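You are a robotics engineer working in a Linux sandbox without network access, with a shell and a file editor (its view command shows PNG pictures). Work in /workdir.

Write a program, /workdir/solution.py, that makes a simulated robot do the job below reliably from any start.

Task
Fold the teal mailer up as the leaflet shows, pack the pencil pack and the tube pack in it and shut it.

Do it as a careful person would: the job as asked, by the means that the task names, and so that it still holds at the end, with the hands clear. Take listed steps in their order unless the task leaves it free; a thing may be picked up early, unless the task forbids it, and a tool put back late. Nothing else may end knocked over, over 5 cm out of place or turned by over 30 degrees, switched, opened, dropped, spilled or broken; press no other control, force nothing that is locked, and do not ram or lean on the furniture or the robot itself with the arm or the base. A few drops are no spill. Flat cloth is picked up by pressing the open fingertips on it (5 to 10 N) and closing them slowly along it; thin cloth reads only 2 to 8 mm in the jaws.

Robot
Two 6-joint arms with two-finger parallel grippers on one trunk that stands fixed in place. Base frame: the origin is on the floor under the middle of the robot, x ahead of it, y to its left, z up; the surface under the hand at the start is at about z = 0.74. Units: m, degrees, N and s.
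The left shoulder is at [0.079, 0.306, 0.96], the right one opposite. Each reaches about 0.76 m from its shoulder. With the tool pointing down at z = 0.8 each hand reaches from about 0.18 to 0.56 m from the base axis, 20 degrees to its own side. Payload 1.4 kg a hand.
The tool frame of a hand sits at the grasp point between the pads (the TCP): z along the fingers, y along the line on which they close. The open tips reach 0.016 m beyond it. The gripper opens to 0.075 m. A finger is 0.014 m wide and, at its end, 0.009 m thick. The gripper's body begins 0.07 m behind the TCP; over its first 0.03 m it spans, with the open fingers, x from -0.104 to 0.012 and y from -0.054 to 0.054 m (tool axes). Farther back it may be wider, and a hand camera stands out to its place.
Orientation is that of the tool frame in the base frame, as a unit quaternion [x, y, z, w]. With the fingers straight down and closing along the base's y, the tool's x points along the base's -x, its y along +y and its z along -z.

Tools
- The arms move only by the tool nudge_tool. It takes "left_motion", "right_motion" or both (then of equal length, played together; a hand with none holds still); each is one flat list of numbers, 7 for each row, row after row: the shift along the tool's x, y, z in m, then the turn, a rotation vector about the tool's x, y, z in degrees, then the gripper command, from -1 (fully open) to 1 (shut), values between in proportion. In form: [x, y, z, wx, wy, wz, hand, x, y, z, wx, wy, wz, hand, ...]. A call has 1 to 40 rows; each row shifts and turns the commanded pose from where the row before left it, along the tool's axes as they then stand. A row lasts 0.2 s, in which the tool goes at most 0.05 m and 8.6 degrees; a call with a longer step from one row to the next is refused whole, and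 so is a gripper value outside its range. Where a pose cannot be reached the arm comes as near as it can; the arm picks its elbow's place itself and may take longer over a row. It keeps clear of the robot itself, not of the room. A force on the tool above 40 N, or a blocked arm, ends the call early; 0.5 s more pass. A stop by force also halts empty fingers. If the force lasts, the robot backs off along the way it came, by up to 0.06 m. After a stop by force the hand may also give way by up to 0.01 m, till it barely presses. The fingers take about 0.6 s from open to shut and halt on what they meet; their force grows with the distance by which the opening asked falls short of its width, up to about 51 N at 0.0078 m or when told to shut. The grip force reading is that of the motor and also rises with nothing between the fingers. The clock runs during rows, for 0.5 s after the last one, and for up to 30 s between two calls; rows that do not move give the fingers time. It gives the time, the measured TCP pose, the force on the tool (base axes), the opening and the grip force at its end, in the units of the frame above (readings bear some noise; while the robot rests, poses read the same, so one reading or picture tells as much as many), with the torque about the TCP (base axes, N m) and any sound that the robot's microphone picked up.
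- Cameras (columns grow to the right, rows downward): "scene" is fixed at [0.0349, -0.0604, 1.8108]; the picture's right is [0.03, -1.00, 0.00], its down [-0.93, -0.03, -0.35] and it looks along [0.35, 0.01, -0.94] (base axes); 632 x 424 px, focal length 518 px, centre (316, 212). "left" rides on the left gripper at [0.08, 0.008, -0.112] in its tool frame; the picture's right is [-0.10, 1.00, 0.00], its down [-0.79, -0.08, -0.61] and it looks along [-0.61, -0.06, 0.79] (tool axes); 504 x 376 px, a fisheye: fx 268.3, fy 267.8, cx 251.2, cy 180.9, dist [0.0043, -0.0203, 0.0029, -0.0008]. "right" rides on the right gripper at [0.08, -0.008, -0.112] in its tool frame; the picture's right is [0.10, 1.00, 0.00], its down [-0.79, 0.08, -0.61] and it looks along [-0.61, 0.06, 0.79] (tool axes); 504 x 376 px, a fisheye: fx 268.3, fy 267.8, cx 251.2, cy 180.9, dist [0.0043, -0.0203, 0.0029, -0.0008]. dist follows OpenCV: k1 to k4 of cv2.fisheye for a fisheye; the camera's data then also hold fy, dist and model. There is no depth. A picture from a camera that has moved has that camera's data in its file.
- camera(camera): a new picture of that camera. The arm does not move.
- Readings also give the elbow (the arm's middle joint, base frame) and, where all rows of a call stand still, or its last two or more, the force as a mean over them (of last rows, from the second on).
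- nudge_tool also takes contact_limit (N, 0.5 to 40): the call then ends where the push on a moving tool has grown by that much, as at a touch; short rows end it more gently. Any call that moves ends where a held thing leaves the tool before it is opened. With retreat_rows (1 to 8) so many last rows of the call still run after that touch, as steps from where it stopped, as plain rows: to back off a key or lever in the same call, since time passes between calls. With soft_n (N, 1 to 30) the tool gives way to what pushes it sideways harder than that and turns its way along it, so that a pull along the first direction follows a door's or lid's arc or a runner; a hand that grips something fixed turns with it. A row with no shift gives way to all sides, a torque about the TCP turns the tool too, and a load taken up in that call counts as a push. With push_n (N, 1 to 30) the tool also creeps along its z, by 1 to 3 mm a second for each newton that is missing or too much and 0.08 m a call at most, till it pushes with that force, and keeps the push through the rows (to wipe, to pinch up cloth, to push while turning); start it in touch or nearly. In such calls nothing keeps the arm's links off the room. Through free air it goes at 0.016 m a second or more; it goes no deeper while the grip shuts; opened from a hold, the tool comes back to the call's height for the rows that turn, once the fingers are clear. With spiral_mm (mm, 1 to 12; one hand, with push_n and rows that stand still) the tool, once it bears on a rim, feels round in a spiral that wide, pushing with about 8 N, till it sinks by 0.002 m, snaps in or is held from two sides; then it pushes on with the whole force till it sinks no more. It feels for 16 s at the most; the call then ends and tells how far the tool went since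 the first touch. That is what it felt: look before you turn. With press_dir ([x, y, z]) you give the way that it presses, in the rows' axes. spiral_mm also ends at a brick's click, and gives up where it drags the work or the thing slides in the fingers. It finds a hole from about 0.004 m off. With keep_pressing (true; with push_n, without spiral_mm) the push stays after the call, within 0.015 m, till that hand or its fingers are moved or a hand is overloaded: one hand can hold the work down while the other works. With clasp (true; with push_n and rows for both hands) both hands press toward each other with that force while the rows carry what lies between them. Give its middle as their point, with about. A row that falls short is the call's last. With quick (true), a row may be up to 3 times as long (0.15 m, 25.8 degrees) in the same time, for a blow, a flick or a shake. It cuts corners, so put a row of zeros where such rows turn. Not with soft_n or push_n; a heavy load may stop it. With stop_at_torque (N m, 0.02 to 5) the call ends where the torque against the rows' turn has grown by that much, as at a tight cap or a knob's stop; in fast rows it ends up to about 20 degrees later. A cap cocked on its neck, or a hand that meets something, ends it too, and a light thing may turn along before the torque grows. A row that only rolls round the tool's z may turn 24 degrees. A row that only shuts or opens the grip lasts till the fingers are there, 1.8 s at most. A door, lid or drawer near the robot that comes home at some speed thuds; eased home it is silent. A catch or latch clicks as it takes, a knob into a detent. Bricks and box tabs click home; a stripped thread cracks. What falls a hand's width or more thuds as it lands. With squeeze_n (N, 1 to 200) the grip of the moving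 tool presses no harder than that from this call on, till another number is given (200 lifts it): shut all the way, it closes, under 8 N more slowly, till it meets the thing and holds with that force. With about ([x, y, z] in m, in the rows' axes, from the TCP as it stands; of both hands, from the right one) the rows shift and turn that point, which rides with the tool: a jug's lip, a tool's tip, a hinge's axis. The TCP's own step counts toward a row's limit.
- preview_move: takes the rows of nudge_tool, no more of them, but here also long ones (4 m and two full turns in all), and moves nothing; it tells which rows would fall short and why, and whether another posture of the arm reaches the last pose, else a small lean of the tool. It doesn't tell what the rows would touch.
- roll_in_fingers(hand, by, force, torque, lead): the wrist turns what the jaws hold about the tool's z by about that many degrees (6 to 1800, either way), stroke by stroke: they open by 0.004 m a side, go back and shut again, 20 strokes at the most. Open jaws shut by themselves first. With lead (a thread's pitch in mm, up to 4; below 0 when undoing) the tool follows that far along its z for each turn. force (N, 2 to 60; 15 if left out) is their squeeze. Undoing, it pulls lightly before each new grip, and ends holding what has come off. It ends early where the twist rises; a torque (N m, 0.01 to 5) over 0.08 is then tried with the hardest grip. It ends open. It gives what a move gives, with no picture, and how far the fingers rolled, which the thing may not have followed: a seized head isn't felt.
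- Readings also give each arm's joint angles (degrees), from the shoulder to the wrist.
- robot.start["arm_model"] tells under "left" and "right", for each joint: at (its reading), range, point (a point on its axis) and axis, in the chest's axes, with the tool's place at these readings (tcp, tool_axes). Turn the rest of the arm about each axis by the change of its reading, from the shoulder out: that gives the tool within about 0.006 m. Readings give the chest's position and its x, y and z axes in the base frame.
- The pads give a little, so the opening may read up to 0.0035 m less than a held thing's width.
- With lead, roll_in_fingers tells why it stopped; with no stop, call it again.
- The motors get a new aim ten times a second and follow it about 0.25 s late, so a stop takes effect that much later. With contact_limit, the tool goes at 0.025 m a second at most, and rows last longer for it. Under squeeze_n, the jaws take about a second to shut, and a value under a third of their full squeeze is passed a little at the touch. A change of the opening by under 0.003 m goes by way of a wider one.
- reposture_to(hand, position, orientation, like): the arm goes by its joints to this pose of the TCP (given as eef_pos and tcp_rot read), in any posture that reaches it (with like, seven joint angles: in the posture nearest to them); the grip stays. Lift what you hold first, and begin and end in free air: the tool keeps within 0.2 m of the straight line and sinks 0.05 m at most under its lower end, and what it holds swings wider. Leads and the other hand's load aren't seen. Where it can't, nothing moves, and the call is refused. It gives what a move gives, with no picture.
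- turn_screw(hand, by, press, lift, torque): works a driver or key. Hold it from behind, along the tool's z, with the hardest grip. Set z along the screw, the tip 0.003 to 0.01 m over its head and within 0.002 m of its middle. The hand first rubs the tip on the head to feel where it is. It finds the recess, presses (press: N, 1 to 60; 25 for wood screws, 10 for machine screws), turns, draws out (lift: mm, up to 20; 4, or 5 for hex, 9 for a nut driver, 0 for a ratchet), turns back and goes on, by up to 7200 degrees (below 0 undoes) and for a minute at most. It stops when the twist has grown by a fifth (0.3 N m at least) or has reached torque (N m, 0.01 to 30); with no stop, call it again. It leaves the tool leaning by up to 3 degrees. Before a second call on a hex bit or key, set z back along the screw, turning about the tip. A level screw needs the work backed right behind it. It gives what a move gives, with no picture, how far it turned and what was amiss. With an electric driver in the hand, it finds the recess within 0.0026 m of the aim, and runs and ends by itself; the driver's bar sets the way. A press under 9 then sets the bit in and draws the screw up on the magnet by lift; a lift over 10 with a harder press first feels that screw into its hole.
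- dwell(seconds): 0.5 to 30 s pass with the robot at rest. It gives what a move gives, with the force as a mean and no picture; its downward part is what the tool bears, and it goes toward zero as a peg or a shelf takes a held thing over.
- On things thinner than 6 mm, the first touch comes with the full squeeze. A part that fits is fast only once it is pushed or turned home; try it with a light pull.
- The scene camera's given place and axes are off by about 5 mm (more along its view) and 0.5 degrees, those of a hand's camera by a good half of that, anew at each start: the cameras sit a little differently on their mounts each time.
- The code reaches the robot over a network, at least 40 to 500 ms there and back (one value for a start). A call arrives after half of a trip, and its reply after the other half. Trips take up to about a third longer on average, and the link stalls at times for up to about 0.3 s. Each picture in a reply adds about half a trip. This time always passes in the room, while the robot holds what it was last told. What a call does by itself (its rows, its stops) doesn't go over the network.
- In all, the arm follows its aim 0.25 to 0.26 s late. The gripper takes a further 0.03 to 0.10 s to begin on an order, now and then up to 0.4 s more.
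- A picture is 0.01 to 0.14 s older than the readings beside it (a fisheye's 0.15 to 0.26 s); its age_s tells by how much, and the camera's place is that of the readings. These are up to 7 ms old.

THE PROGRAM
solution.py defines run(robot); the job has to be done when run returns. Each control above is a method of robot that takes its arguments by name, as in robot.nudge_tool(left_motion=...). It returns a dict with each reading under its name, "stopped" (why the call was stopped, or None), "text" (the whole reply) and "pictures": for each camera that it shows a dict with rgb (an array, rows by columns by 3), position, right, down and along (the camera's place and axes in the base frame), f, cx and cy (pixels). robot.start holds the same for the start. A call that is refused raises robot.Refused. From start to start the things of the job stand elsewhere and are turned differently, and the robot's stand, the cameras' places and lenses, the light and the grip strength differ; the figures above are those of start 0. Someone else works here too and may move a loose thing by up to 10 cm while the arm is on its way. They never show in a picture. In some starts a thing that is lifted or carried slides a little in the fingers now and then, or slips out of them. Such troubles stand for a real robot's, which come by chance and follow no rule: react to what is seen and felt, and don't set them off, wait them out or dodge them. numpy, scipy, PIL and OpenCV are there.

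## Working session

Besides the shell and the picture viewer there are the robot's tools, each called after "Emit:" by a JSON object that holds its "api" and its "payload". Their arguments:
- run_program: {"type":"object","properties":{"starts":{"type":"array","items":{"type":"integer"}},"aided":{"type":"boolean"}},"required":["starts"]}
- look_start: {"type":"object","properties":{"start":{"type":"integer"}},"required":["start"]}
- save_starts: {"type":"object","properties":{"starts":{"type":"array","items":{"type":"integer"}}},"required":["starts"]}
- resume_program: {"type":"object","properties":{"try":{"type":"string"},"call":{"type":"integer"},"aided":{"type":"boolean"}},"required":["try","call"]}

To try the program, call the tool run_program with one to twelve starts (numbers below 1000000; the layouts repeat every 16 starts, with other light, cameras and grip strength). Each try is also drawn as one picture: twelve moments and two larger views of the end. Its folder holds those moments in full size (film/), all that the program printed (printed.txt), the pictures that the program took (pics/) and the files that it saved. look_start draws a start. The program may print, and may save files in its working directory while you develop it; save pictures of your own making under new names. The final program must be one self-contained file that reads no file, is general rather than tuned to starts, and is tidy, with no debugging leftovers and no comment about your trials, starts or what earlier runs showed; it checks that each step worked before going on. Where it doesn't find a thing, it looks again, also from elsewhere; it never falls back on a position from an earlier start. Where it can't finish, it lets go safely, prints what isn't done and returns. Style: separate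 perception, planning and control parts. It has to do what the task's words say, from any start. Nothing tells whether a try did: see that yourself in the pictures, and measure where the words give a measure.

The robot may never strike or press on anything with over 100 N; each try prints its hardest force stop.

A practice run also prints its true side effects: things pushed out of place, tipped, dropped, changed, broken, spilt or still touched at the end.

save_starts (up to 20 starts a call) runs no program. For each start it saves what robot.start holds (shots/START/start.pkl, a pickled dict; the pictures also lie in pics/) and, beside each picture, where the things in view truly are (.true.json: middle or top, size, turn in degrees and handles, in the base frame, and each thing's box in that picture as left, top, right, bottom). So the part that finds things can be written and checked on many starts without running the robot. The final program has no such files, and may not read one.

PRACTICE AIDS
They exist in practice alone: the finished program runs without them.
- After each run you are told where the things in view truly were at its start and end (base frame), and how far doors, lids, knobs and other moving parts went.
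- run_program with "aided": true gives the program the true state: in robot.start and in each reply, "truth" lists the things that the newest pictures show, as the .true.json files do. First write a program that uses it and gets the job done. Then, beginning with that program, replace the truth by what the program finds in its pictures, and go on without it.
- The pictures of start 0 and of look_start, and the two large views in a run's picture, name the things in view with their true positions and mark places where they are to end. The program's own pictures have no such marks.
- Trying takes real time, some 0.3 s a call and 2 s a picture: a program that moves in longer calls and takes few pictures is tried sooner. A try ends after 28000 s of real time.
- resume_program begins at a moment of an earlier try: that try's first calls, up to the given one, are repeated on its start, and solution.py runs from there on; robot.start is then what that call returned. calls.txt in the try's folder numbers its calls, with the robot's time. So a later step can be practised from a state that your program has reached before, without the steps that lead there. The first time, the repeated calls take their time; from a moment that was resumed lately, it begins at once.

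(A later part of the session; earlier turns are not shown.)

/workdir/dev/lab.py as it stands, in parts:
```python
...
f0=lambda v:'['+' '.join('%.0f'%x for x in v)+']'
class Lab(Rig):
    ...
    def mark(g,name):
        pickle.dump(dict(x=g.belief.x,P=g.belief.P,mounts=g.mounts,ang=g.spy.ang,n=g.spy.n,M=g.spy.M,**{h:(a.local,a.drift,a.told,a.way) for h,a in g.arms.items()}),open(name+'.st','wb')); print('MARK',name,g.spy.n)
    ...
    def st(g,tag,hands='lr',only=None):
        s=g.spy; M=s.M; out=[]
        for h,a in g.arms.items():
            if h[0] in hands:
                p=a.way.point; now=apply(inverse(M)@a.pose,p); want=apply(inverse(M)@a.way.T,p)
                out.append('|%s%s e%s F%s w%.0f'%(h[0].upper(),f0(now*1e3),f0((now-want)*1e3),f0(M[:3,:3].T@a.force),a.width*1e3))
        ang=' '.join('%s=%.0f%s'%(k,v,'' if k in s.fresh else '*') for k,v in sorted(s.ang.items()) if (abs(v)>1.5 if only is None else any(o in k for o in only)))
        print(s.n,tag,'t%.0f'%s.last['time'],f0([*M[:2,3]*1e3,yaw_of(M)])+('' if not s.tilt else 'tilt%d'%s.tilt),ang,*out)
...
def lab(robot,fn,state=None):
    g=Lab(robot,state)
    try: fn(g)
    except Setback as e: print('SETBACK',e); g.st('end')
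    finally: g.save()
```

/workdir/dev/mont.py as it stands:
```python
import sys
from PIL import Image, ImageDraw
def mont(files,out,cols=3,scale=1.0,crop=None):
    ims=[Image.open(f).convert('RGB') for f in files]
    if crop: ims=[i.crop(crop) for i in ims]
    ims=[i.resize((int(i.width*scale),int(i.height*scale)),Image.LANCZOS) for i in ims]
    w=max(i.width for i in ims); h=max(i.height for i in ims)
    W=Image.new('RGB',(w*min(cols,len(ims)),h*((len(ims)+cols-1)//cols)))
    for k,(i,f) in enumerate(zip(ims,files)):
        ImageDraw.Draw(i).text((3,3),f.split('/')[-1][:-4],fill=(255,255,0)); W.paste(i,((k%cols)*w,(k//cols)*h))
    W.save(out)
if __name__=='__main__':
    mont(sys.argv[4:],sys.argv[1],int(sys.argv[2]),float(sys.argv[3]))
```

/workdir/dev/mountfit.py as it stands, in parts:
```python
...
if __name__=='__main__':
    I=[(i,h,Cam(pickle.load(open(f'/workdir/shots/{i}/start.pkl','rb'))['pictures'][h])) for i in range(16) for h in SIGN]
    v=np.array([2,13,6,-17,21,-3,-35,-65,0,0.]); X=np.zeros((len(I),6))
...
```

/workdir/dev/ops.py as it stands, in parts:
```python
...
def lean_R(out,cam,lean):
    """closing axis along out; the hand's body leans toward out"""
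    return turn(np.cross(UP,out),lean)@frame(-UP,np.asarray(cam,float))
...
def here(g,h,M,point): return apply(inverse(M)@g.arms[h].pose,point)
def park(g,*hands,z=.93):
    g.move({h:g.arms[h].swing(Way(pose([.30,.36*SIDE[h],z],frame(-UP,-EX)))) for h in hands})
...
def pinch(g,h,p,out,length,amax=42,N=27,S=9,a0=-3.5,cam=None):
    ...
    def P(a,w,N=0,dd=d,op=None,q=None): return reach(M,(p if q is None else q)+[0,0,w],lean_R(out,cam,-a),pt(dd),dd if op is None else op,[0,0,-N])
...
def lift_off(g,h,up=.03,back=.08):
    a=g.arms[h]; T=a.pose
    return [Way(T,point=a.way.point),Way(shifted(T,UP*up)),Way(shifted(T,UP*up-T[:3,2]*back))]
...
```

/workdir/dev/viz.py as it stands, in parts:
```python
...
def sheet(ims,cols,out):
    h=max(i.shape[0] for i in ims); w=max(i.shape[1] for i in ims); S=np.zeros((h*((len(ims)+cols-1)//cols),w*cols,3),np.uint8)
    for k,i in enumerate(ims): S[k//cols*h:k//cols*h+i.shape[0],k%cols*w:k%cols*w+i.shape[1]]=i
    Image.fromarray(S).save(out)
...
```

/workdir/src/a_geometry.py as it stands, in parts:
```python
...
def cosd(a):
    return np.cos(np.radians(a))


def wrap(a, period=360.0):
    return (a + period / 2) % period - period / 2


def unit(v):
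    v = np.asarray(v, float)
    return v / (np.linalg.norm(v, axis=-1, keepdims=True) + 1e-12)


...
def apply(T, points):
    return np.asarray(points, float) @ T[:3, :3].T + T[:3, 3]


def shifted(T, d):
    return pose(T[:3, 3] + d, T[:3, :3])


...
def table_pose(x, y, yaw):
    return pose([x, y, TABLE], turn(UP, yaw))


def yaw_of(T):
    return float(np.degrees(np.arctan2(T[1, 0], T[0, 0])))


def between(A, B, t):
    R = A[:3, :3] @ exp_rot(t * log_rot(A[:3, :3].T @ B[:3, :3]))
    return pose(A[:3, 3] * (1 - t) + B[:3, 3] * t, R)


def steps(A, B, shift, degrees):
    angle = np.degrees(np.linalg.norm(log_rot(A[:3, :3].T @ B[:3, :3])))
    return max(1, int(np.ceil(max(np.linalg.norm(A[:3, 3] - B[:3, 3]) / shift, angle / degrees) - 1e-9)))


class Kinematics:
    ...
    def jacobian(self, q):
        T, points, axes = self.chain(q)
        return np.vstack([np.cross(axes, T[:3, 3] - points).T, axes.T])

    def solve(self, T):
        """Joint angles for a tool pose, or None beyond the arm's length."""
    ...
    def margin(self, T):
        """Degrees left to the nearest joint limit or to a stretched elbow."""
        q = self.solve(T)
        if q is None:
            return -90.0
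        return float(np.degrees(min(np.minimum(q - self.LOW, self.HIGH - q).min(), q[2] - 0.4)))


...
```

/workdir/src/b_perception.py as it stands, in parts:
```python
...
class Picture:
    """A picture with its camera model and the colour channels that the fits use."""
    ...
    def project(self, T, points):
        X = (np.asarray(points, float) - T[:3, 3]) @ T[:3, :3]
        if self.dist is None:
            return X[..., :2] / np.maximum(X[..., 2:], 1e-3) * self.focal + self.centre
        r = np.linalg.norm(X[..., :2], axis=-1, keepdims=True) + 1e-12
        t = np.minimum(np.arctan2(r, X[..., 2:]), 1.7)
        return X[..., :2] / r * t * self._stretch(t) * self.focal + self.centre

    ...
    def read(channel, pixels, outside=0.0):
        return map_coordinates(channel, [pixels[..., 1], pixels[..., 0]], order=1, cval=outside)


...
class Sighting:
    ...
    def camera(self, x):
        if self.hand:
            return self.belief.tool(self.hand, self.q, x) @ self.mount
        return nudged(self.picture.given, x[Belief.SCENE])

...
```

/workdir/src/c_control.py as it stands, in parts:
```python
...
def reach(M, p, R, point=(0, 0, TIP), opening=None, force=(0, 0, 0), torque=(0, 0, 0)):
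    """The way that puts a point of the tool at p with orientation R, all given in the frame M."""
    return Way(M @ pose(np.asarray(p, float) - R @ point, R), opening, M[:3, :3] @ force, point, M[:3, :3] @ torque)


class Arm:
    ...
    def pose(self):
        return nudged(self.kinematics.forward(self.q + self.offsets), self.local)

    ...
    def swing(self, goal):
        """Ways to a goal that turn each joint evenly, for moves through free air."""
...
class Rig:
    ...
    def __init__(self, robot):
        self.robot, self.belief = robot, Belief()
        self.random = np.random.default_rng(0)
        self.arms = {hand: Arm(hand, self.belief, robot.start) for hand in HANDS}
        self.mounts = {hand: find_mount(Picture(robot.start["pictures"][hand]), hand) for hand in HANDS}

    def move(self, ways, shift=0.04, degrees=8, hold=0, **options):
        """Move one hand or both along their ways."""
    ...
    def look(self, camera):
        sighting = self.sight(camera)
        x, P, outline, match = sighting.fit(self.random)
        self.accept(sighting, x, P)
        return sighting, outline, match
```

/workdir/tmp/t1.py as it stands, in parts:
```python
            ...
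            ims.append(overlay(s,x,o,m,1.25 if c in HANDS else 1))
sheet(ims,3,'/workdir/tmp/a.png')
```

```bash
cd /workdir; cat > tmp/body2.py <<'E'
import sys,pickle,re; sys.path.insert(0,'/workdir/dev')
from viz import *
B,F=pickle.load(open('/workdir/tmp/body.pkl','rb')); Ts=np.array([b[0] for b in B]); Fs=np.array(F)
def dist(p,Ts):
    S=p[8:].reshape(-1,4); X=np.einsum('nij,kj->nki',Ts[:,:3,:3],S[:,:3])+Ts[:,None,:3,3]
    def box(lo,hi):
        e=np.maximum(np.array(lo)-X,X-np.array(hi)); return np.linalg.norm(np.maximum(e,0),axis=-1)+np.minimum(e.max(-1),0)
    d=np.minimum(box([-1,-p[3],p[1]],[p[0],p[3],p[2]]),np.hypot(np.maximum(np.hypot(X[...,0]-p[4],X[...,1]-.3)-p[5],0),np.maximum(X[...,2]-p[6],0)+np.maximum(p[7]-X[...,2],0)))-S[:,3]
    return d.min(1),d.argmin(1)
p0=np.r_[.14,.80,.90,.4,.06,.06,1.0,.88, 0,0,0,.02, .07,0,-.115,.03, -.01,0,-.08,.06, -.044,0,-.11,.06, -.07,0,-.06,.04]
best=None; rng=np.random.default_rng(0)
for k in range(12):
    r=least_squares(lambda p:np.r_[dist(p,Ts)[0],np.minimum(dist(p,Fs)[0],0),(p-p0)*np.r_[[.02]*8,[.2]*20]],p0+rng.normal(0,.02,28)*np.r_[[1]*8,[.2]*20],loss='soft_l1',f_scale=.004)
    if best is None or r.cost<best.cost: best=r
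r=best
d,k=dist(r.x,Ts); print(r.x[:8],'\n',r.x[8:].reshape(-1,4),np.percentile(d*1e3,[0,2,10,50,90,98,100]),np.bincount(k),dist(r.x,Fs)[0].min())
for i in np.argsort(-abs(d))[:8]: print(d[i].round(3),k[i],Ts[i][:3,3],Ts[i][:3,0],Ts[i][:3,2])
E
python3 tmp/body2.py
```

```text
[0.2208 0.8762 0.8823 0.4318 0.1132 0.3457 1.1286 0.8167] 
 [[ 0.0942 -0.1481 -0.0678  0.0001]
 [ 0.0938 -0.008  -0.1173 -0.0001]
 [-0.0383  0.0189 -0.0133 -0.0011]
 [-0.0381 -0.0067 -0.0836  0.0001]
 [-0.0517 -0.0001 -0.1075  0.0001]] [-2.0947 -0.8933 -0.0659 -0.0659 -0.0535  1.4434  6.5902] [ 17  18   3   4 182] -0.00023045777777241764
0.007 0 [ 0.0835 -0.0975  0.9076] [-0.73    0.5826 -0.3575] [ 0.4669  0.043  -0.8833]
0.003 1 [ 0.2644 -0.1431  0.7637] [-0.9799 -0.194  -0.0461] [ 0.1009 -0.283  -0.9538]
0.003 0 [ 0.2804 -0.1217  0.7668] [0.6523 0.7492 0.1146] [ 0.2246 -0.0467 -0.9733]
0.002 4 [ 0.3025 -0.1257  0.7953] [0.3779 0.9151 0.1403] [ 0.5911 -0.1218 -0.7974]
-0.002 0 [ 0.186  -0.0339  0.8124] [-0.6695  0.7428  0.0068] [-0.0017  0.0076 -1.    ]
0.002 4 [ 0.23   -0.0854  0.7618] [ 0.2744  0.7684 -0.5782] [-0.0642 -0.5853 -0.8082]
-0.002 0 [0.2517 0.3194 0.8565] [-0.9679 -0.1115 -0.2255] [ 0.2032  0.182  -0.9621]
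-0.001 1 [0.2895 0.4191 0.8013] [-0.7961 -0.5358 -0.2813] [ 0.4701 -0.2548 -0.845 ]
```

```bash
cd /workdir; cat > tmp/body3.py <<'E'
import sys,pickle,re; sys.path.insert(0,'/workdir/dev')
from viz import *
import itertools
B,F=pickle.load(open('/workdir/tmp/body.pkl','rb')); Ts=np.array([b[0] for b in B]); Ts=Ts[Ts[:,1,3]<.25]
pts=np.array([[0,0,0],[.085,0,-.115],[-.044,0,-.085],[-.044,0,-.166]])
X=(np.einsum('nij,kj->nki',Ts[:,:3,:3],pts)+Ts[:,None,:3,3])[...,0]
res=[]
for t in itertools.product(np.arange(.15,.22,.01),np.arange(.14,.2,.01),np.arange(.19,.25,.01),np.arange(.17,.26,.01)):
    s=(X-t).min(1)
    if s.max()<=0.0: res.append((np.mean(s),t))
print(len(X),sorted(res)[-3:])
E
python3 tmp/body3.py
```

```text
129 [(np.float64(-0.05401986882529794), (np.float64(0.18000000000000002), np.float64(0.19000000000000006), np.float64(0.24000000000000005), np.float64(0.18000000000000002))), (np.float64(-0.05401986882529794), (np.float64(0.19000000000000003), np.float64(0.19000000000000006), np.float64(0.24000000000000005), np.float64(0.17))), (np.float64(-0.05401986882529794), (np.float64(0.19000000000000003), np.float64(0.19000000000000006), np.float64(0.24000000000000005), np.float64(0.18000000000000002)))]
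```

```bash
cd /workdir
cat > tmp/o.py <<'E'
import sys,pickle; sys.path.insert(0,'/workdir/dev')
from viz import *
ims=[]
for i in range(16):
    p=Picture(pickle.load(open(f'/workdir/shots/{i}/start.pkl','rb'))['pictures']['scene'])
    X,Y=np.meshgrid(np.arange(.85,.1,-.0025),np.arange(.55,-.55,-.0025),indexing='ij'); uv=p.project(p.given,np.stack([X,Y,X*0+.74],-1)).astype(np.float32)
    im=cv2.remap(p.rgb,uv[...,0],uv[...,1],cv2.INTER_LINEAR); px=lambda x,y:(int((.55-y)/.0025),int((.85-x)/.0025))
    for x in np.arange(.2,.81,.1): cv2.line(im,px(x,.55),px(x,-.55),(255,255,0),1); cv2.putText(im,'%.1f'%x,px(x,.55),0,.35,(255,0,0))
    for y in (-.3,0,.3): cv2.line(im,px(.1,y),px(.85,y),(255,255,0),1)
    cv2.putText(im,str(i),(400,20),0,.6,(255,0,0),2); ims.append(im)
sheet(ims,4,'/workdir/tmp/a.png')
E
python3 tmp/o.py
```

```text
(no output)
```

View /workdir/tmp/a.png

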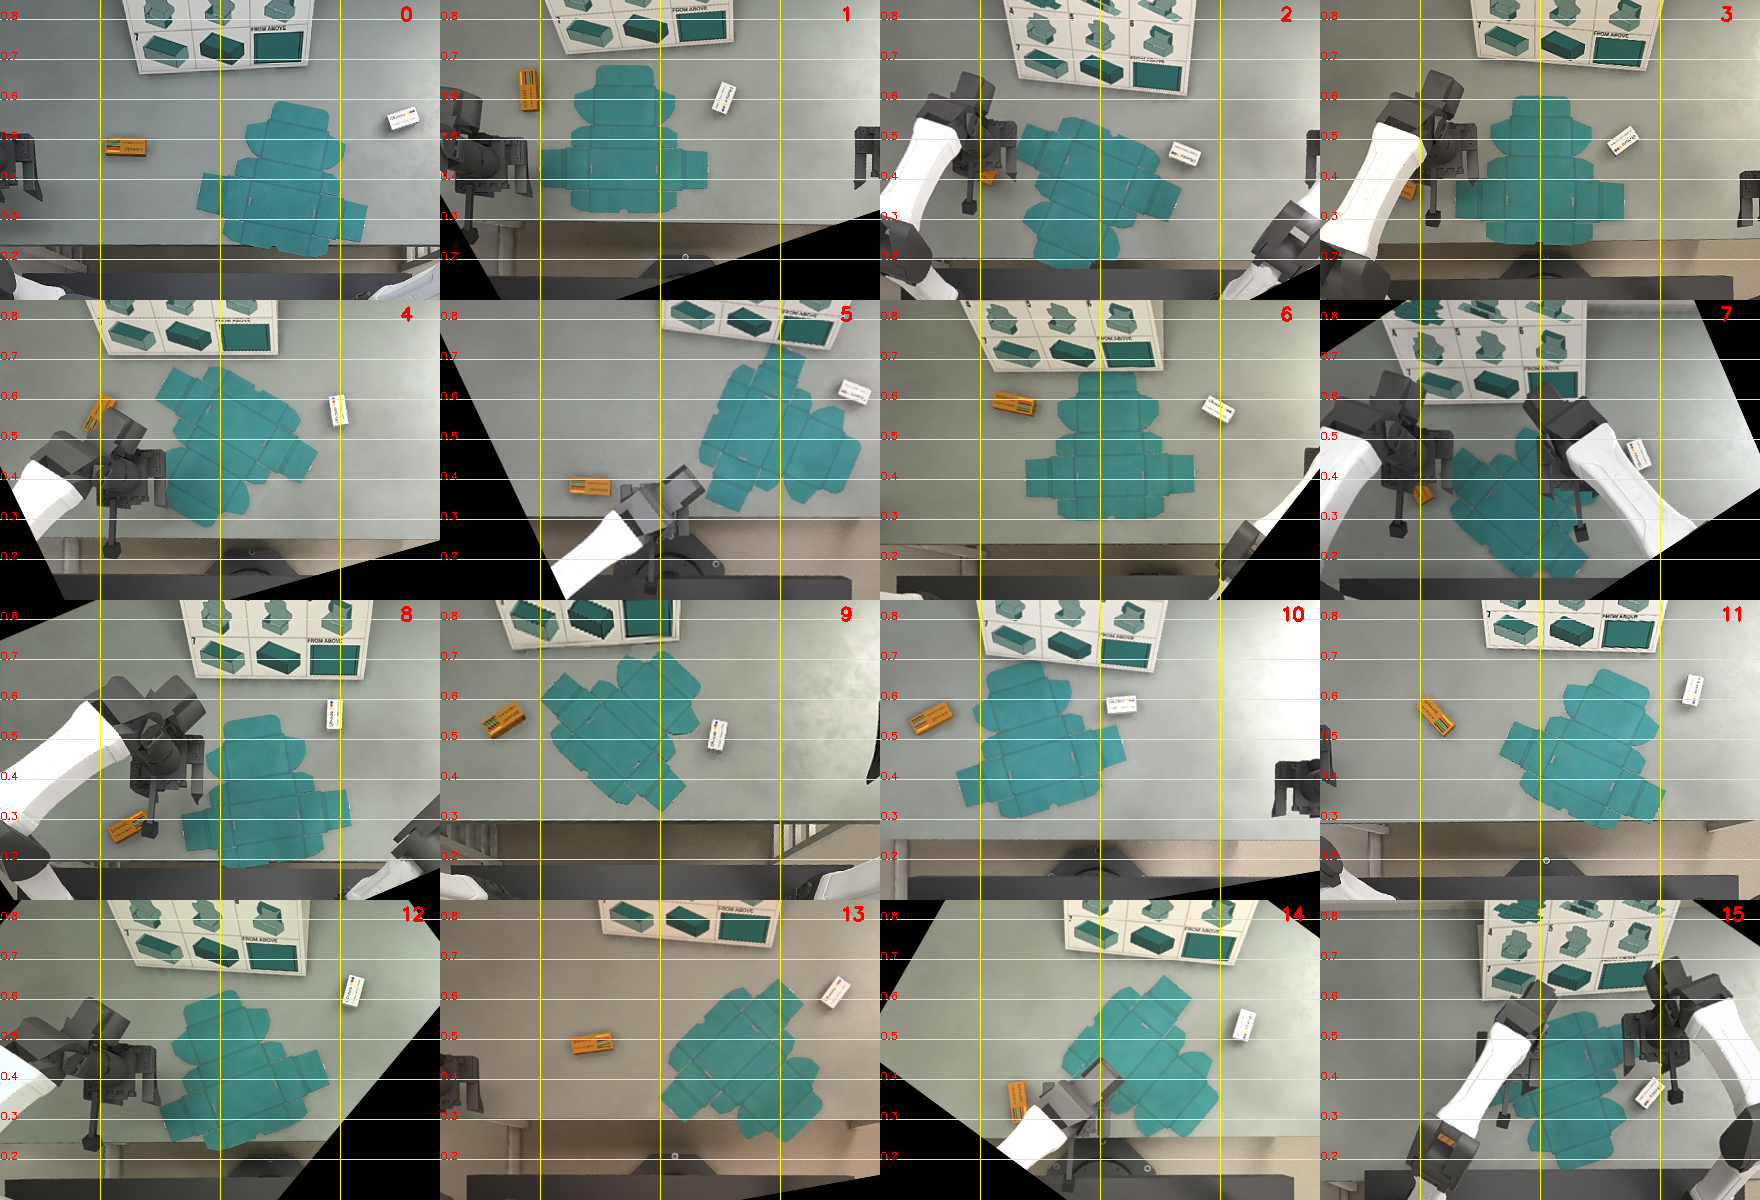

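```bash
cd /workdir
cat >> dev/ops.py <<'E'
def clear_of_body(T):
    return (apply(T,[[0,0,0],[.085,0,-.115],[-.044,0,-.085],[-.044,0,-.166]])[:,0]-[.19,.19,.24,.18]).min()
GRIPS=np.array([(s*u,v,3) for s in (1,-1) for u,v in ((60,25),(60,-25),(55,-80),(55,80),(45,160),(40,232),(106,78),(106,-78),(117,28),(117,-28),(182,22),(182,-22),(100,170))])*MM
def drag_R(h,p):
    home=unit((KINEMATICS[h].shoulder-p)*[1,1,0]+[0,.15*SIDE[h],0]); return lean_R(home,np.cross(home,UP)*-SIDE[h],22)
def plan_drag(M,M1):
    n=12; path=[between(M,M1,k/n) for k in range(n+1)]; far={}
    for h in HANDS:
        for i,p in enumerate(GRIPS):
            R=drag_R(h,apply(M,p)); k=0
            for Mk in path:
                q=apply(Mk,p); T=pose(q-R[:,2]*TIP,R)
                if q[0]<.32 or KINEMATICS[h].margin(T)<12 or clear_of_body(T)<.025 or (k==0 and KINEMATICS[h].margin(shifted(T,UP*.08))<5): break
                k+=1
            far[h,i]=k
    best=None
    for i,a in enumerate(GRIPS):
        for j,b in enumerate(GRIPS):
            k=min(far['left',i],far['right',j]); d=np.array([apply(Mk,a)-apply(Mk,b) for Mk in path[:k]]).reshape(-1,3)
            ok=d[:,1]>.13; k=k if ok.all() else int(ok.argmin())
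            if k>1:
                sc=k+min(np.linalg.norm(a-b),.25)*3
                if best is None or sc>best[0]: best=(sc,path[k-1],a,b)
    return best
def drag2(g,M1,N=11):
    M=g.M; _,M2,a,b=plan_drag(M,M1); P={'left':a,'right':b}; R={h:drag_R(h,apply(M,P[h])) for h in HANDS}; I=np.eye(4); print('drag',a,b,yaw_of(M2))
    pt={h:np.array([0,FINGER*-np.sign(R[h][2,1]),TIP]) for h in HANDS}
    W=lambda h,Mk,w,F=(0,0,0): reach(I,apply(Mk,P[h])+UP*w,R[h],pt[h],0,F)
    g.move({h:g.arms[h].swing(W(h,M,.08))+[W(h,M,.03)] for h in HANDS})
    for h in HANDS: g.look(h)
    M=g.M
    g.move({h:[W(h,M,.004),W(h,M,0,-UP*N)] for h in HANDS},shift=.008); g.st('press')
    n=max(steps(M@pose(P[h]),M2@pose(P[h]),.08,40) for h in HANDS)
    for k in range(n):
        ways={}
        for h in HANDS:
            w=here(g,h,M,pt[h])[2]-.003; ways[h]=[]
            for t in (k+np.arange(1,7)/6)/n:
                Mk=between(M,M2,t); v=unit(apply(Mk,P[h])-apply(between(M,M2,t-.01),P[h])); ways[h].append(W(h,Mk,w,v*.4*N-UP*N))
        g.move(ways,shift=.02); g.st('drag')
    g.move({h:lift_off(g,h,.06,.02) for h in HANDS},shift=.02); g.st('up')
E
cat > solution.py <<'E'
import sys; sys.path.insert(0,'/workdir/dev')
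from ops import *
def job(g):
    g.look('scene')
    goal=table_pose(.39,-.05,0)
    for k in range(3):
        if np.linalg.norm((g.M-goal)[:2,3])<.02 and abs(wrap(yaw_of(g.M)-yaw_of(goal)))<7: break
        drag2(g,goal)
    g.mark('dragged'); park(g,'right')
    pinch(g,'left',[-.03,.209,0],[0,1,0],.051)
    park(g,'left')
    pinch(g,'right',[-.03,-.0515,0],[0,-1,0],.058)
    g.mark('pinched'); g.look('scene')
def run(robot): lab(robot,job)
E
python3 - <<'E'
import sys; sys.path.insert(0,'/workdir/dev')
from ops import *
for h in HANDS: print(drag_R(h,np.array([.4,0,.74])))
for x,y,a in [(.343,-.154,-101),(.432,.087,-90),(.414,0,67),(.352,0,-92),(.532,-.037,60),(.521,-.236,157),(.317,.066,-131),(.302,-.113,-81),(.497,.101,-133),(.434,.147,-73),(.47,-.169,135)]:
    s=0 if abs(a)<=92 else 180; M=table_pose(x,y,a); goal=table_pose(.39,-.05*cosd(s),s); out=[]
    for k in range(4):
        b=plan_drag(M,goal)
        if b is None: out.append(None); break
        M=b[1]; out.append(round(yaw_of(M)))
        if np.allclose(M,goal): break
    print(x,y,a,out)
E
```

```text
[[-0.7979 -0.5589  0.2258]
 [-0.6028  0.7398 -0.2989]
 [-0.     -0.3746 -0.9272]]
[[-0.7979  0.5589  0.2258]
 [ 0.6028  0.7398  0.2989]
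 [-0.      0.3746 -0.9272]]
0.343 -0.154 -101 [180]
0.432 0.087 -90 [0]
0.414 0 67 [0]
0.352 0 -92 [0]
0.532 -0.037 60 [0]
0.521 -0.236 157 [174, 180]
0.317 0.066 -131 [180]
0.302 -0.113 -81 [0]
0.497 0.101 -133 [180]
0.434 0.147 -73 [0]
0.47 -0.169 135 [180]
```

Emit:
{"api": "run_program", "payload": {"starts": [3], "aided": true}}

```text
start 3: the program ran to its end; ended at 12 s after 6 calls; force stops 1, the hardest at 40 N; side effects: none; picture: runs/032_start3/film.png
truly, at the start (base frame, m): teal mailer middle [0.352, -0.003, 0.741], turned -92.0 degrees; pencil pack middle [0.392, 0.351, 0.748], turned 69.0 degrees; teal mailer inside top [0.356, -0.003, 0.743], turned -92.0 degrees; tube pack middle [0.495, -0.21, 0.748], turned 126.0 degrees; teal mailer left inner wall middle [0.357, 0.178, 0.741], turned to -0.0 degrees (shut 90.0, open 0.0); teal mailer left wall top middle [0.357, 0.147, 0.741], turned to -0.0 degrees (shut 90.0, open 0.0); teal mailer left outer wall middle [0.356, 0.114, 0.741], turned to -0.0 degrees (shut 90.0, open 0.0); teal mailer left back ear middle [0.434, 0.102, 0.741], turned to 0.0 degrees (shut 90.0, open 0.0); teal mailer left front ear middle [0.276, 0.106, 0.741], turned to -0.0 degrees (shut 90.0, open 0.0); teal mailer left lid wing middle [0.515, 0.09, 0.741], turned to 0.0 degrees (shut 90.0, open 0.0); teal mailer back wall middle [0.433, -0.006, 0.741], turned to -0.0 degrees (shut 90.0, open 0.0); teal mailer front wall middle [0.272, -0.001, 0.741], turned to 0.0 degrees (shut 90.0, open 0.0); teal mailer lid middle [0.511, -0.008, 0.741], turned to -0.0 degrees (shut 90.0, open 0.0); teal mailer right inner wall middle [0.347, -0.184, 0.741], turned to -0.0 degrees (shut 90.0, open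 0.0); teal mailer tuck flap middle [0.587, -0.01, 0.741], turned to -0.0 degrees (shut 90.0, open 0.0); teal mailer right back ear middle [0.428, -0.113, 0.741], turned to 0.0 degrees (shut 90.0, open 0.0)
truly, at the end (base frame, m): teal mailer middle [0.356, 0.001, 0.742], turned -83.0 degrees; pencil pack middle [0.392, 0.351, 0.748], turned 69.0 degrees; teal mailer inside top [0.36, 0.001, 0.743], turned -83.0 degrees; tube pack middle [0.495, -0.21, 0.748], turned 126.0 degrees; teal mailer right inner wall middle [0.378, -0.179, 0.742], turned to 0.3 degrees (shut 90.0, open 0.0); teal mailer right wall top middle [0.374, -0.148, 0.742], turned to -0.1 degrees (shut 90.0, open 0.0); teal mailer lid middle [0.514, 0.021, 0.742], turned to 0.2 degrees (shut 90.0, open 0.0); teal mailer left lid wing middle [0.502, 0.118, 0.742], turned to 0.2 degrees (shut 90.0, open 0.0); teal mailer right outer wall middle [0.37, -0.116, 0.742], turned to -0.1 degrees (shut 90.0, open 0.0); teal mailer tuck flap middle [0.589, 0.03, 0.742], turned to 0.3 degrees (shut 90.0, open 0.0); teal mailer right back ear middle [0.448, -0.096, 0.742], turned to 0.3 degrees (shut 90.0, open 0.0); teal mailer back wall middle [0.436, 0.011, 0.742], turned to -0.1 degrees (shut 90.0, open 0.0); teal mailer left back ear middle [0.421, 0.117, 0.742], turned to 0.2 degrees (shut 90.0, open 0.0); teal mailer right front ear middle [0.291, -0.115, 0.742], turned to 0.0 degrees (shut 90.0, open 0.0); teal mailer right lid wing middle [0.526, -0.077, 0.742], turned to 0.2 degrees (shut 90.0, open 0.0); teal mailer left outer wall middle [0.341, 0.118, 0.742], turned to 0.0 degrees (shut 90.0, open 0.0)
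truly, parts that move: teal mailer left inner wall turns from 90 (shut) to 0 (open) degrees: -0 at the start, -0 to -0 on the way, -0 at the end; teal mailer left wall top turns from 90 (shut) to 0 (open) degrees: -0 at the start, -0 to -0 on the way, -0 at the end; teal mailer left outer wall turns from 90 (shut) to 0 (open) degrees: -0 at the start, -0 to -0 on the way, 0 at the end; teal mailer left back ear turns from 90 (shut) to 0 (open) degrees: 0 at the start, 0 to 0.2 on the way, 0.2 at the end; teal mailer left front ear turns from 90 (shut) to 0 (open) degrees: -0 at the start, -0 to -0 on the way, -0 at the end; teal mailer left lid wing turns from 90 (shut) to 0 (open) degrees: 0 at the start, 0 to 0.2 on the way, 0.2 at the end; teal mailer back wall turns from 90 (shut) to 0 (open) degrees: -0 at the start, -0.1 to -0 on the way, -0.1 at the end; teal mailer front wall turns from 90 (shut) to 0 (open) degrees: 0 at the start, 0 to 0 on the way, 0 at the end
   look scene 320 0.98 local [0 0 0] [0. 0. 0.]
drag [-0.045  0.16   0.003] [0.182 0.022 0.003] 2.1666434047387388e-11
   look left 117 0.85 local [1 -0 0] [0.2 0.2 0.1]
   look right 164 0.92 local [-1 0 1] [-0.2 -0.1 -0.1]
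5 press t10 [352 -3 -92]  |L[-47 157 0] e[-2 -3 -3] F[-3 -2 14] w0 |R[183 16 2] e[1 -6 -1] F[3 -3 15] w0
SETBACK stopped in row 6 (right hand): the force on the tool passed its limit at 40 N (the readings are from after the stop); the commanded pose is now the measured one
6 end t12 [356 1 -83]  |L[-42 168 16] e[0 0 0] F[-1 -2 1] w0 |R[175 29 13] e[0 0 0] F[1 0 -0] w0
```

```bash
cd /workdir; python3 - <<'E'
import sys; sys.path.insert(0,'/workdir/dev')
from ops import *
for p in ([.37,-.186,.743],[.5,-.1,.743],[.33,0,.743]):
  for lean in (0,10,22,35):
    h='right'; p=np.array(p); home=unit((KINEMATICS[h].shoulder-p)*[1,1,0]+[0,.15*SIDE[h],0]); R=lean_R(home,np.cross(home,UP)*-SIDE[h],lean)
    T=pose(p-R[:,2]*TIP,R); K=KINEMATICS[h]; q=K.solve(T)
    if q is None: continue
    J=K.jacobian(q); Jp=J[:3]+np.cross(J[3:].T,R[:,2]*TIP).T; C=Jp@np.diag(1/STIFFNESS)@Jp.T*1e3
    print(p,lean,np.degrees(q).round(),'Czz %.2f'%C[2,2],'ratio',(C[2,:2]/C[2,2]).round(2),'eig mm/N',np.linalg.eigvalsh(C).round(2))
E
python3 dev/mont.py tmp/a.png 2 1 runs/032_start3/film/09* runs/032_start3/film/11*
```

```text
[ 0.37  -0.186  0.743] 0 [ 13.  34. 114.  31.  90.  63.] Czz 1.62 ratio [0.83 0.5 ] eig mm/N [1.05 3.69 6.23]
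[ 0.37  -0.186  0.743] 10 [ 11.  29. 125.  17.  85.  61.] Czz 1.77 ratio [1.04 0.57] eig mm/N [0.78 3.67 6.64]
[ 0.37  -0.186  0.743] 22 [  7.  26. 137.  -1.  78.  59.] Czz 2.06 ratio [1.09 0.55] eig mm/N [0.55 3.63 6.86]
[ 0.37  -0.186  0.743] 35 [  3.  27. 147. -23.  70.  58.] Czz 2.37 ratio [0.98 0.45] eig mm/N [0.43 3.55 6.67]
[ 0.5   -0.1    0.743] 0 [20. 63. 58. 58. 90. 71.] Czz 3.42 ratio [0.52 0.34] eig mm/N [1.87 5.2  6.3 ]
[ 0.5   -0.1    0.743] 10 [18. 54. 79. 38. 87. 70.] Czz 3.63 ratio [0.65 0.4 ] eig mm/N [1.44 5.19 7.14]
[ 0.5   -0.1    0.743] 22 [17. 46. 97. 16. 82. 70.] Czz 4.02 ratio [0.72 0.41] eig mm/N [1.03 5.16 7.83]
[ 0.5   -0.1    0.743] 35 [ 15.  43. 112.  -8.  77.  70.] Czz 4.49 ratio [0.71 0.37] eig mm/N [0.74 5.11 8.16]
[0.33  0.    0.743] 0 [42. 46. 94. 41. 90. 73.] Czz 2.41 ratio [0.44 0.68] eig mm/N [1.42 4.34 6.33]
[0.33  0.    0.743] 10 [ 41.  39. 107.  24.  87.  72.] Czz 2.60 ratio [0.56 0.8 ] eig mm/N [1.06 4.33 6.96]
[0.33  0.    0.743] 22 [ 39.  34. 122.   4.  83.  71.] Czz 2.96 ratio [0.63 0.82] eig mm/N [0.74 4.3  7.44]
[0.33  0.    0.743] 35 [ 36.  33. 134. -21.  77.  71.] Czz 3.37 ratio [0.62 0.75] eig mm/N [0.54 4.26 7.54]
```

View /workdir/tmp/a.png

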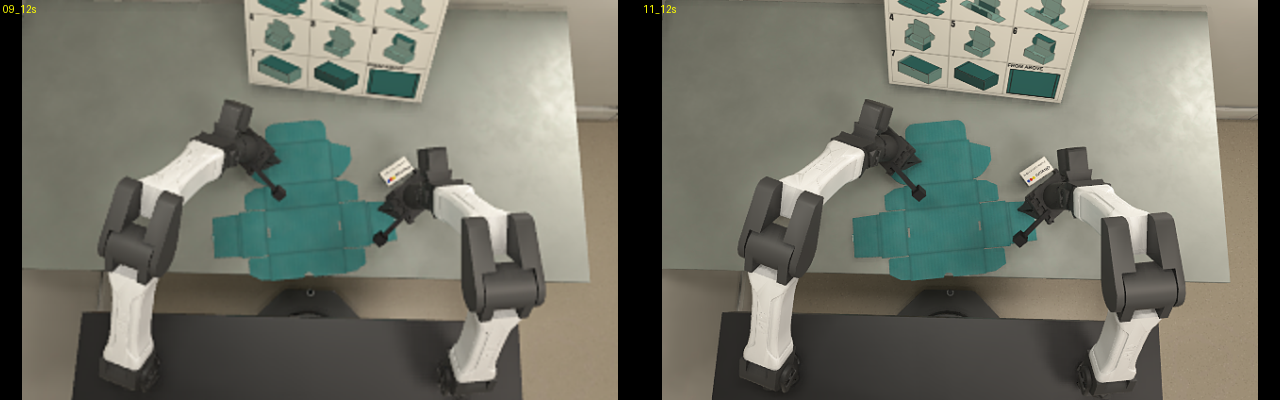

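```bash
cd /workdir; python3 - <<'E'
s=open('dev/ops.py').read()
i=s.index("    n=max(steps(M@pose(P[h]),M2@pose(P[h]),.08,40)"); j=s.index("    g.move({h:lift_off(g,h,.06,.02)")
s=s[:i]+'''    n=max(steps(M@pose(P[h]),M2@pose(P[h]),.018,40) for h in HANDS)
    for k in range(n+1):
        ways={}; A,B=between(M,M2,k/n),between(M,M2,min(k+1,n)/n)
        for h in HANDS:
            now=here(g,h,I,pt[h]); step=apply(B,P[h])-apply(A,P[h]); lag=(apply(A,P[h])-now)*[1,1,0]
            F=unit(apply(B,P[h])-apply(between(M,M2,min(k,n-1)/n),P[h]))*.4*N+200*lag
            ways[h]=reach(I,now+step,R[h],pt[h],0,F-UP*N)
            if k%2==0: print('      ',h[0],'lag',f0(lag*1e3),'F',f0(-g.arms[h].force),end='')
        g.move(ways,shift=.01)
        if k%2==0: print('',f0([*g.M[:2,3]*1e3,yaw_of(g.M)]),f0([*B[:2,3]*1e3,yaw_of(B)]))
'''+s[j:]
s=s.replace("def drag2(g,M1,N=11)","def drag2(g,M1,N=8)")
open('dev/ops.py','w').write(s)
E
```

```text
(no output)
```

Emit:
{"api": "run_program", "payload": {"starts": [3], "aided": true}}

```text
start 3: the program ran to its end; ended at 118 s after 77 calls; force stops 0; side effects: none; picture: runs/033_start3/film.png
truly, at the start (base frame, m): teal mailer middle [0.352, -0.003, 0.741], turned -92.0 degrees; pencil pack middle [0.392, 0.351, 0.748], turned 69.0 degrees; teal mailer inside top [0.356, -0.003, 0.743], turned -92.0 degrees; tube pack middle [0.495, -0.21, 0.748], turned 126.0 degrees; teal mailer left inner wall middle [0.357, 0.178, 0.741], turned to -0.0 degrees (shut 90.0, open 0.0); teal mailer left wall top middle [0.357, 0.147, 0.741], turned to -0.0 degrees (shut 90.0, open 0.0); teal mailer left outer wall middle [0.356, 0.114, 0.741], turned to -0.0 degrees (shut 90.0, open 0.0); teal mailer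 left back ear middle [0.434, 0.102, 0.741], turned to 0.0 degrees (shut 90.0, open 0.0); teal mailer left front ear middle [0.276, 0.106, 0.741], turned to -0.0 degrees (shut 90.0, open 0.0); teal mailer left lid wing middle [0.515, 0.09, 0.741], turned to 0.0 degrees (shut 90.0, open 0.0); teal mailer back wall middle [0.433, -0.006, 0.741], turned to -0.0 degrees (shut 90.0, open 0.0); teal mailer front wall middle [0.272, -0.001, 0.741], turned to 0.0 degrees (shut 90.0, open 0.0); teal mailer lid middle [0.511, -0.008, 0.741], turned to -0.0 degrees (shut 90.0, open 0.0); teal mailer right inner wall middle [0.347, -0.184, 0.741], turned to -0.0 degrees (shut 90.0, open 0.0); teal mailer tuck flap middle [0.587, -0.01, 0.741], turned to -0.0 degrees (shut 90.0, open 0.0); teal mailer right back ear middle [0.428, -0.113, 0.741], turned to 0.0 degrees (shut 90.0, open 0.0)
truly, at the end (base frame, m): teal mailer middle [0.346, -0.023, 0.742], turned -20.0 degrees; pencil pack middle [0.392, 0.351, 0.748], turned 69.0 degrees; teal mailer inside top [0.347, -0.019, 0.743], turned -20.0 degrees; tube pack middle [0.637, -0.048, 0.748], turned 127.0 degrees; teal mailer front wall middle [0.318, -0.098, 0.742], turned to 0.1 degrees (shut 90.0, open 0.0); teal mailer left front ear middle [0.218, -0.06, 0.742], turned to 0.1 degrees (shut 90.0, open 0.0); teal mailer left outer wall middle [0.235, 0.017, 0.741], turned to -0.0 degrees (shut 90.0, open 0.0); teal mailer right front ear middle [0.42, -0.134, 0.742], turned to 0.3 degrees (shut 90.0, open 0.0); teal mailer left wall top middle [0.205, 0.028, 0.741], turned to 0.0 degrees (shut 90.0, open 0.0); teal mailer back wall middle [0.373, 0.053, 0.742], turned to -0.0 degrees (shut 90.0, open 0.0); teal mailer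 left inner wall middle [0.175, 0.039, 0.741], turned to 0.0 degrees (shut 90.0, open 0.0); teal mailer right outer wall middle [0.456, -0.063, 0.742], turned to 0.0 degrees (shut 90.0, open 0.0); teal mailer left back ear middle [0.272, 0.088, 0.742], turned to 0.4 degrees (shut 90.0, open 0.0); teal mailer right wall top middle [0.487, -0.074, 0.742], turned to -0.2 degrees (shut 90.0, open 0.0); teal mailer right back ear middle [0.474, 0.015, 0.742], turned to 0.8 degrees (shut 90.0, open 0.0); teal mailer right inner wall middle [0.516, -0.084, 0.742], turned to 0.2 degrees (shut 90.0, open 0.0)
truly, parts that move: teal mailer left inner wall turns from 90 (shut) to 0 (open) degrees: -0 at the start, -0 to -0 on the way, 0 at the end; teal mailer left wall top turns from 90 (shut) to 0 (open) degrees: -0 at the start, -0 to -0 on the way, 0 at the end; teal mailer left outer wall turns from 90 (shut) to 0 (open) degrees: -0 at the start, -0 to 0.1 on the way, -0 at the end; teal mailer left back ear turns from 90 (shut) to 0 (open) degrees: 0 at the start, 0 to 0.4 on the way, 0.4 at the end; teal mailer left front ear turns from 90 (shut) to 0 (open) degrees: -0 at the start, -0 to 0.1 on the way, 0.1 at the end; teal mailer left lid wing turns from 90 (shut) to 0 (open) degrees: 0 at the start, 0 to 0.3 on the way, 0.3 at the end; teal mailer back wall turns from 90 (shut) to 0 (open) degrees: -0 at the start, -0.1 to 0.1 on the way, -0 at the end; teal mailer front wall turns from 90 (shut) to 0 (open) degrees: 0 at the start, 0 to 0.1 on the way, 0.1 at the end
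 lag [-2 2 0] F [-0 2 -5]       r lag [7 7 -0] F [4 2 -6] [298 -10 -56] [307 -24 -46]
       l lag [-6 3 0] F [-2 3 -6]       r lag [12 9 -0] F [6 4 -8] [309 -9 -50] [323 -29 -37]
       l lag [-10 8 0] F [-1 4 -6]       r lag [15 11 -0] F [5 4 -6] [309 -6 -48] [340 -34 -28]
       l lag [-15 15 0] F [-4 3 -7]       r lag [16 11 -0] F [0 1 -1] [303 0 -46] [357 -40 -18]
       l lag [-21 18 0] F [-3 3 -9]       r lag [27 22 -0] F [7 8 -10] [297 2 -45] [373 -45 -9]
       l lag [-27 20 0] F [-5 2 -10]       r lag [20 14 -0] F [5 4 -5] [287 3 -44] [390 -50 -0]
43 up t60 [287 2 -44]  |L[14 231 80] e[1 -1 0] F[1 0 -1] w0 |R[222 151 94] e[-3 -0 1] F[0 4 -1] w0
drag [0.04  0.232 0.003] [ 0.117 -0.028  0.003] -1.1468077105257683e-11
   look left 76 0.97 local [0 -1 1] [-0.1  0.1 -0.2]
   look right 162 0.91 local [-0 -0 -1] [-0.  -0.3 -0.3]
47 press t67 [287 2 -44]  |L[37 230 1] e[-3 -2 -2] F[-1 -2 10] w0 |R[115 -35 1] e[-2 -7 -2] F[3 -3 13] w0
       l lag [4 -1 0] F [2 1 -10]       r lag [6 4 0] F [0 4 -13] [291 2 -42] [298 -4 -39]
       l lag [0 2 0] F [-1 2 -6]       r lag [16 5 -0] F [3 0 -5] [309 -3 -35] [321 -15 -29]
       l lag [-7 5 0] F [-2 2 -6]       r lag [13 6 -0] F [4 1 -6] [323 -10 -30] [344 -27 -20]
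       l lag [-14 7 0] F [-4 0 -9]       r lag [20 9 -0] F [2 2 -6] [335 -20 -25] [367 -38 -10]
       l lag [-21 10 0] F [-2 -1 -11]       r lag [15 11 -0] F [5 3 -5] [344 -29 -20] [390 -50 -0]
58 up t80 [345 -29 -20]  |L[36 227 82] e[1 -0 1] F[2 1 -0] w0 |R[155 -10 85] e[-4 -2 -3] F[2 2 -1] w0
MARK dragged 58
   look left 171 0.85 local [2 -2 1] [-0.   0.4  0.4]
63 touch t91 [345 -29 -20]  |L[-31 184 5] e[-4 -0 2] F[-3 -0 4] w75
64 press t93 [345 -29 -20]  |L[-33 185 -0] e[-3 1 -6] F[3 -5 21] w74
65 squeeze t95 [345 -27 -20]  |L[-35 185 -3] e[-3 1 -2] F[4 -3 28] w71
66 lift t96 [345 -27 -20] tuck=11 |L[-35 180 -2] e[0 -4 1] F[4 1 23] w69
67 lift t98 [345 -26 -20]  |L[-33 173 -5] e[1 -7 -3] F[2 -3 23] w53
68 lift t99 [346 -25 -20]  |L[-34 174 -5] e[1 -5 -3] F[2 -2 24] w43
69 lift t101 [346 -25 -20]  |L[-34 177 -3] e[-0 -1 -1] F[2 -2 22] w43
71 open t106 [346 -23 -20]  |L[-32 175 77] e[2 1 0] F[2 -1 -1] w75
   look right 116 0.91 local [2 -1 -2] [-0.1 -0.1 -0. ]
76 touch t116 [346 -23 -20]  |R[-33 -37 4] e[-3 -7 1] F[-1 -4 6] w75
SETBACK the right hand fell short: row 6 (row 6: the arm would meet the robot's body; short by 0.007 m and 1.0 degrees)
77 end t118 [346 -23 -20]  |L[-173 345 174] e[1 0 -0] F[1 0 1] w75 |R[-32 -89 1] e[0 0 0] F[1 5 23] w74
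```

```bash
cd /workdir; head -22 runs/033_start3/printed.txt | cut -c1-150; grep -l "" runs/0*/printed.txt | xargs grep -il "drag" | head; python3 dev/mont.py tmp/a.png 3 .9 runs/033_start3/film/0[1-6]*
```

```text
   look scene 320 0.98 local [0 0 0] [0. 0. 0.]
drag [-0.045  0.16   0.003] [0.182 0.022 0.003] 2.1666434047387388e-11
   look left 115 0.86 local [1 -0 0] [0.2 0.2 0.1]
   look right 165 0.92 local [-1 0 1] [-0.2 -0.  -0.1]
5 press t10 [352 -3 -92]  |L[-47 157 2] e[-2 -3 -1] F[-2 -0 11] w0 |R[183 17 2] e[1 -5 -1] F[3 -2 13] w0
       l lag [3 -2 0] F [0 -2 -11]       r lag [5 1 0] F [2 3 -13] [353 -2 -91] [355 -6 -86]
       l lag [-6 5 0] F [-1 3 -7]       r lag [11 4 -0] F [1 1 -2] [359 -2 -84] [360 -12 -74]
       l lag [-13 11 0] F [-4 3 -7]       r lag [15 8 -0] F [5 3 -8] [357 0 -79] [365 -19 -61]
       l lag [-20 18 0] F [-4 2 -9]       r lag [-2 2 -0] F [2 1 -6] [346 6 -78] [370 -25 -49]
       l lag [-27 20 0] F [-4 2 -9]       r lag [-8 -4 -0] F [4 3 -8] [328 10 -76] [375 -31 -37]
       l lag [-32 23 0] F [-4 1 -9]       r lag [-10 -8 -0] F [3 2 -9] [312 10 -74] [380 -37 -25]
       l lag [-35 20 0] F [-5 -0 -10]       r lag [-11 -7 -0] F [4 4 -10] [291 4 -72] [385 -44 -12]
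       l lag [-35 18 0] F [-4 -0 -11]       r lag [-13 -9 -0] F [3 5 -11] [265 -10 -69] [390 -50 0]
22 up t31 [265 -11 -69]  |L[-57 145 81] e[-1 1 -1] F[1 1 -2] w0 |R[122 291 89] e[1 -4 -1] F[-0 3 -1] w0
drag [0.04  0.232 0.003] [0.182 0.022 0.003] -2.909387606883293e-11
   look left 73 0.97 local [0 1 0] [ 0.   0.2 -0.2]
   look right 155 0.89 local [-1 1 -0] [-0.1 -0.1  0. ]
26 press t39 [265 -11 -69]  |L[34 228 1] e[-6 -4 -2] F[-3 -2 12] w0 |R[182 16 2] e[-0 -6 -1] F[1 -2 11] w0
       l lag [6 -4 0] F [3 -2 -12]       r lag [6 2 0] F [1 2 -11] [270 -9 -68] [273 -14 -64]
       l lag [1 -1 -0] F [0 1 -5]       r lag [13 4 -0] F [3 0 -2] [286 -10 -61] [290 -19 -55]
       l lag [-2 2 0] F [-0 2 -5]       r lag [7 7 -0] F [4 2 -6] [298 -10 -56] [307 -24 -46]
       l lag [-6 3 0] F [-2 3 -6]       r lag [12 9 -0] F [6 4 -8] [309 -9 -50] [323 -29 -37]
runs/006_start3/printed.txt
runs/025_start3/printed.txt
runs/026_start3/printed.txt
runs/030_start3/printed.txt
runs/032_start3/printed.txt
runs/033_start3/printed.txt
```

View /workdir/tmp/a.png

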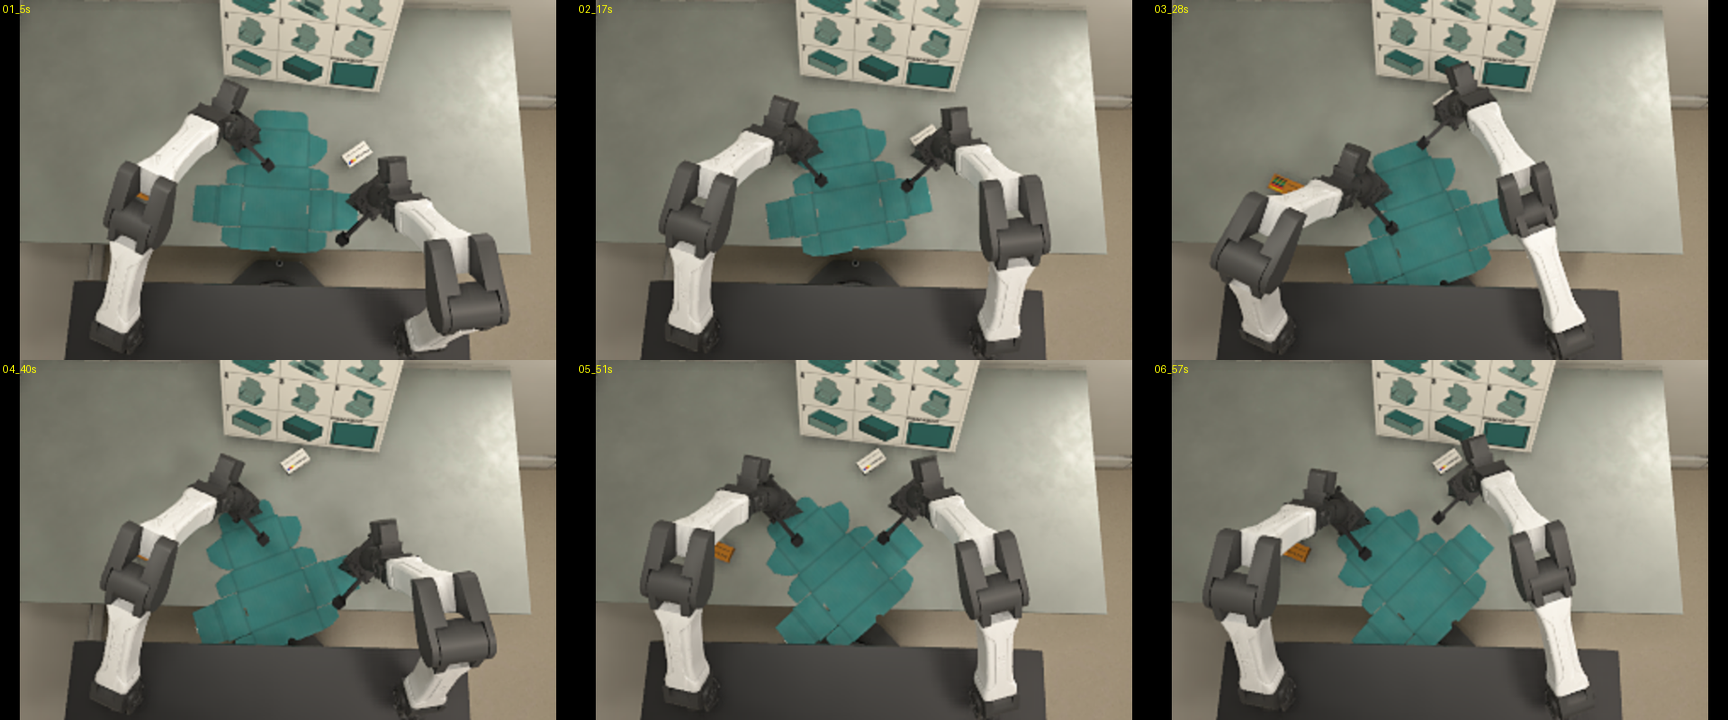

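```bash
cd /workdir; cat > solution.py <<'E'
import sys; sys.path.insert(0,'/workdir/dev')
from ops import *
def job(g):
    g.look('scene'); h='left'; a=g.arms[h]; I=np.eye(4); log=[]
    for lean,N in ((0,8),(22,8),(0,4)):
        p=apply(g.M,[-.03,.02,.003]); home=unit((KINEMATICS[h].shoulder-p)*[1,1,0]); tan=np.cross(home,UP)
        R=lean_R(home,-tan,lean); pt=np.array([0,FINGER*-np.sign(R[2,1])*(lean>0),TIP])
        g.move({h:a.swing(reach(I,p+UP*.04,R,pt,0))}); g.look(h)
        g.move({h:[reach(I,p+UP*.004,R,pt),reach(I,p,R,pt,0,-UP*N)]},shift=.008)
        print('lean',lean,N)
        for dr,dt in ((0,0),(.03,0),(.06,0),(.03,0),(0,0),(-.03,0),(0,0),(0,.03),(0,.06),(0,.03),(0,0),(0,-.03),(0,0)):
            g.move({h:reach(I,p+home*dr+tan*dt,R,pt,0,-UP*N)},shift=.01)
            B=np.array([home,tan,UP]); qc=a.kinematics.solve(a.told); d=qc-a.q; W=np.linalg.solve(a.kinematics.jacobian(a.q).T,d*STIFFNESS)
            print('  cmd',f0([dr*1e3,dt*1e3]),'tip',f0(B@(here(g,h,I,pt)-p)*1e3),'on card',f0(here(g,h,g.M,pt)*1e3),'F',(B@-a.force).round(1),'model',(B@W[:3]).round(1),'defl',np.degrees(d).round(1))
        g.move({h:lift_off(g,h,.04,0)})
def run(robot): lab(robot,job)
E
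```

```text
(no output)
```

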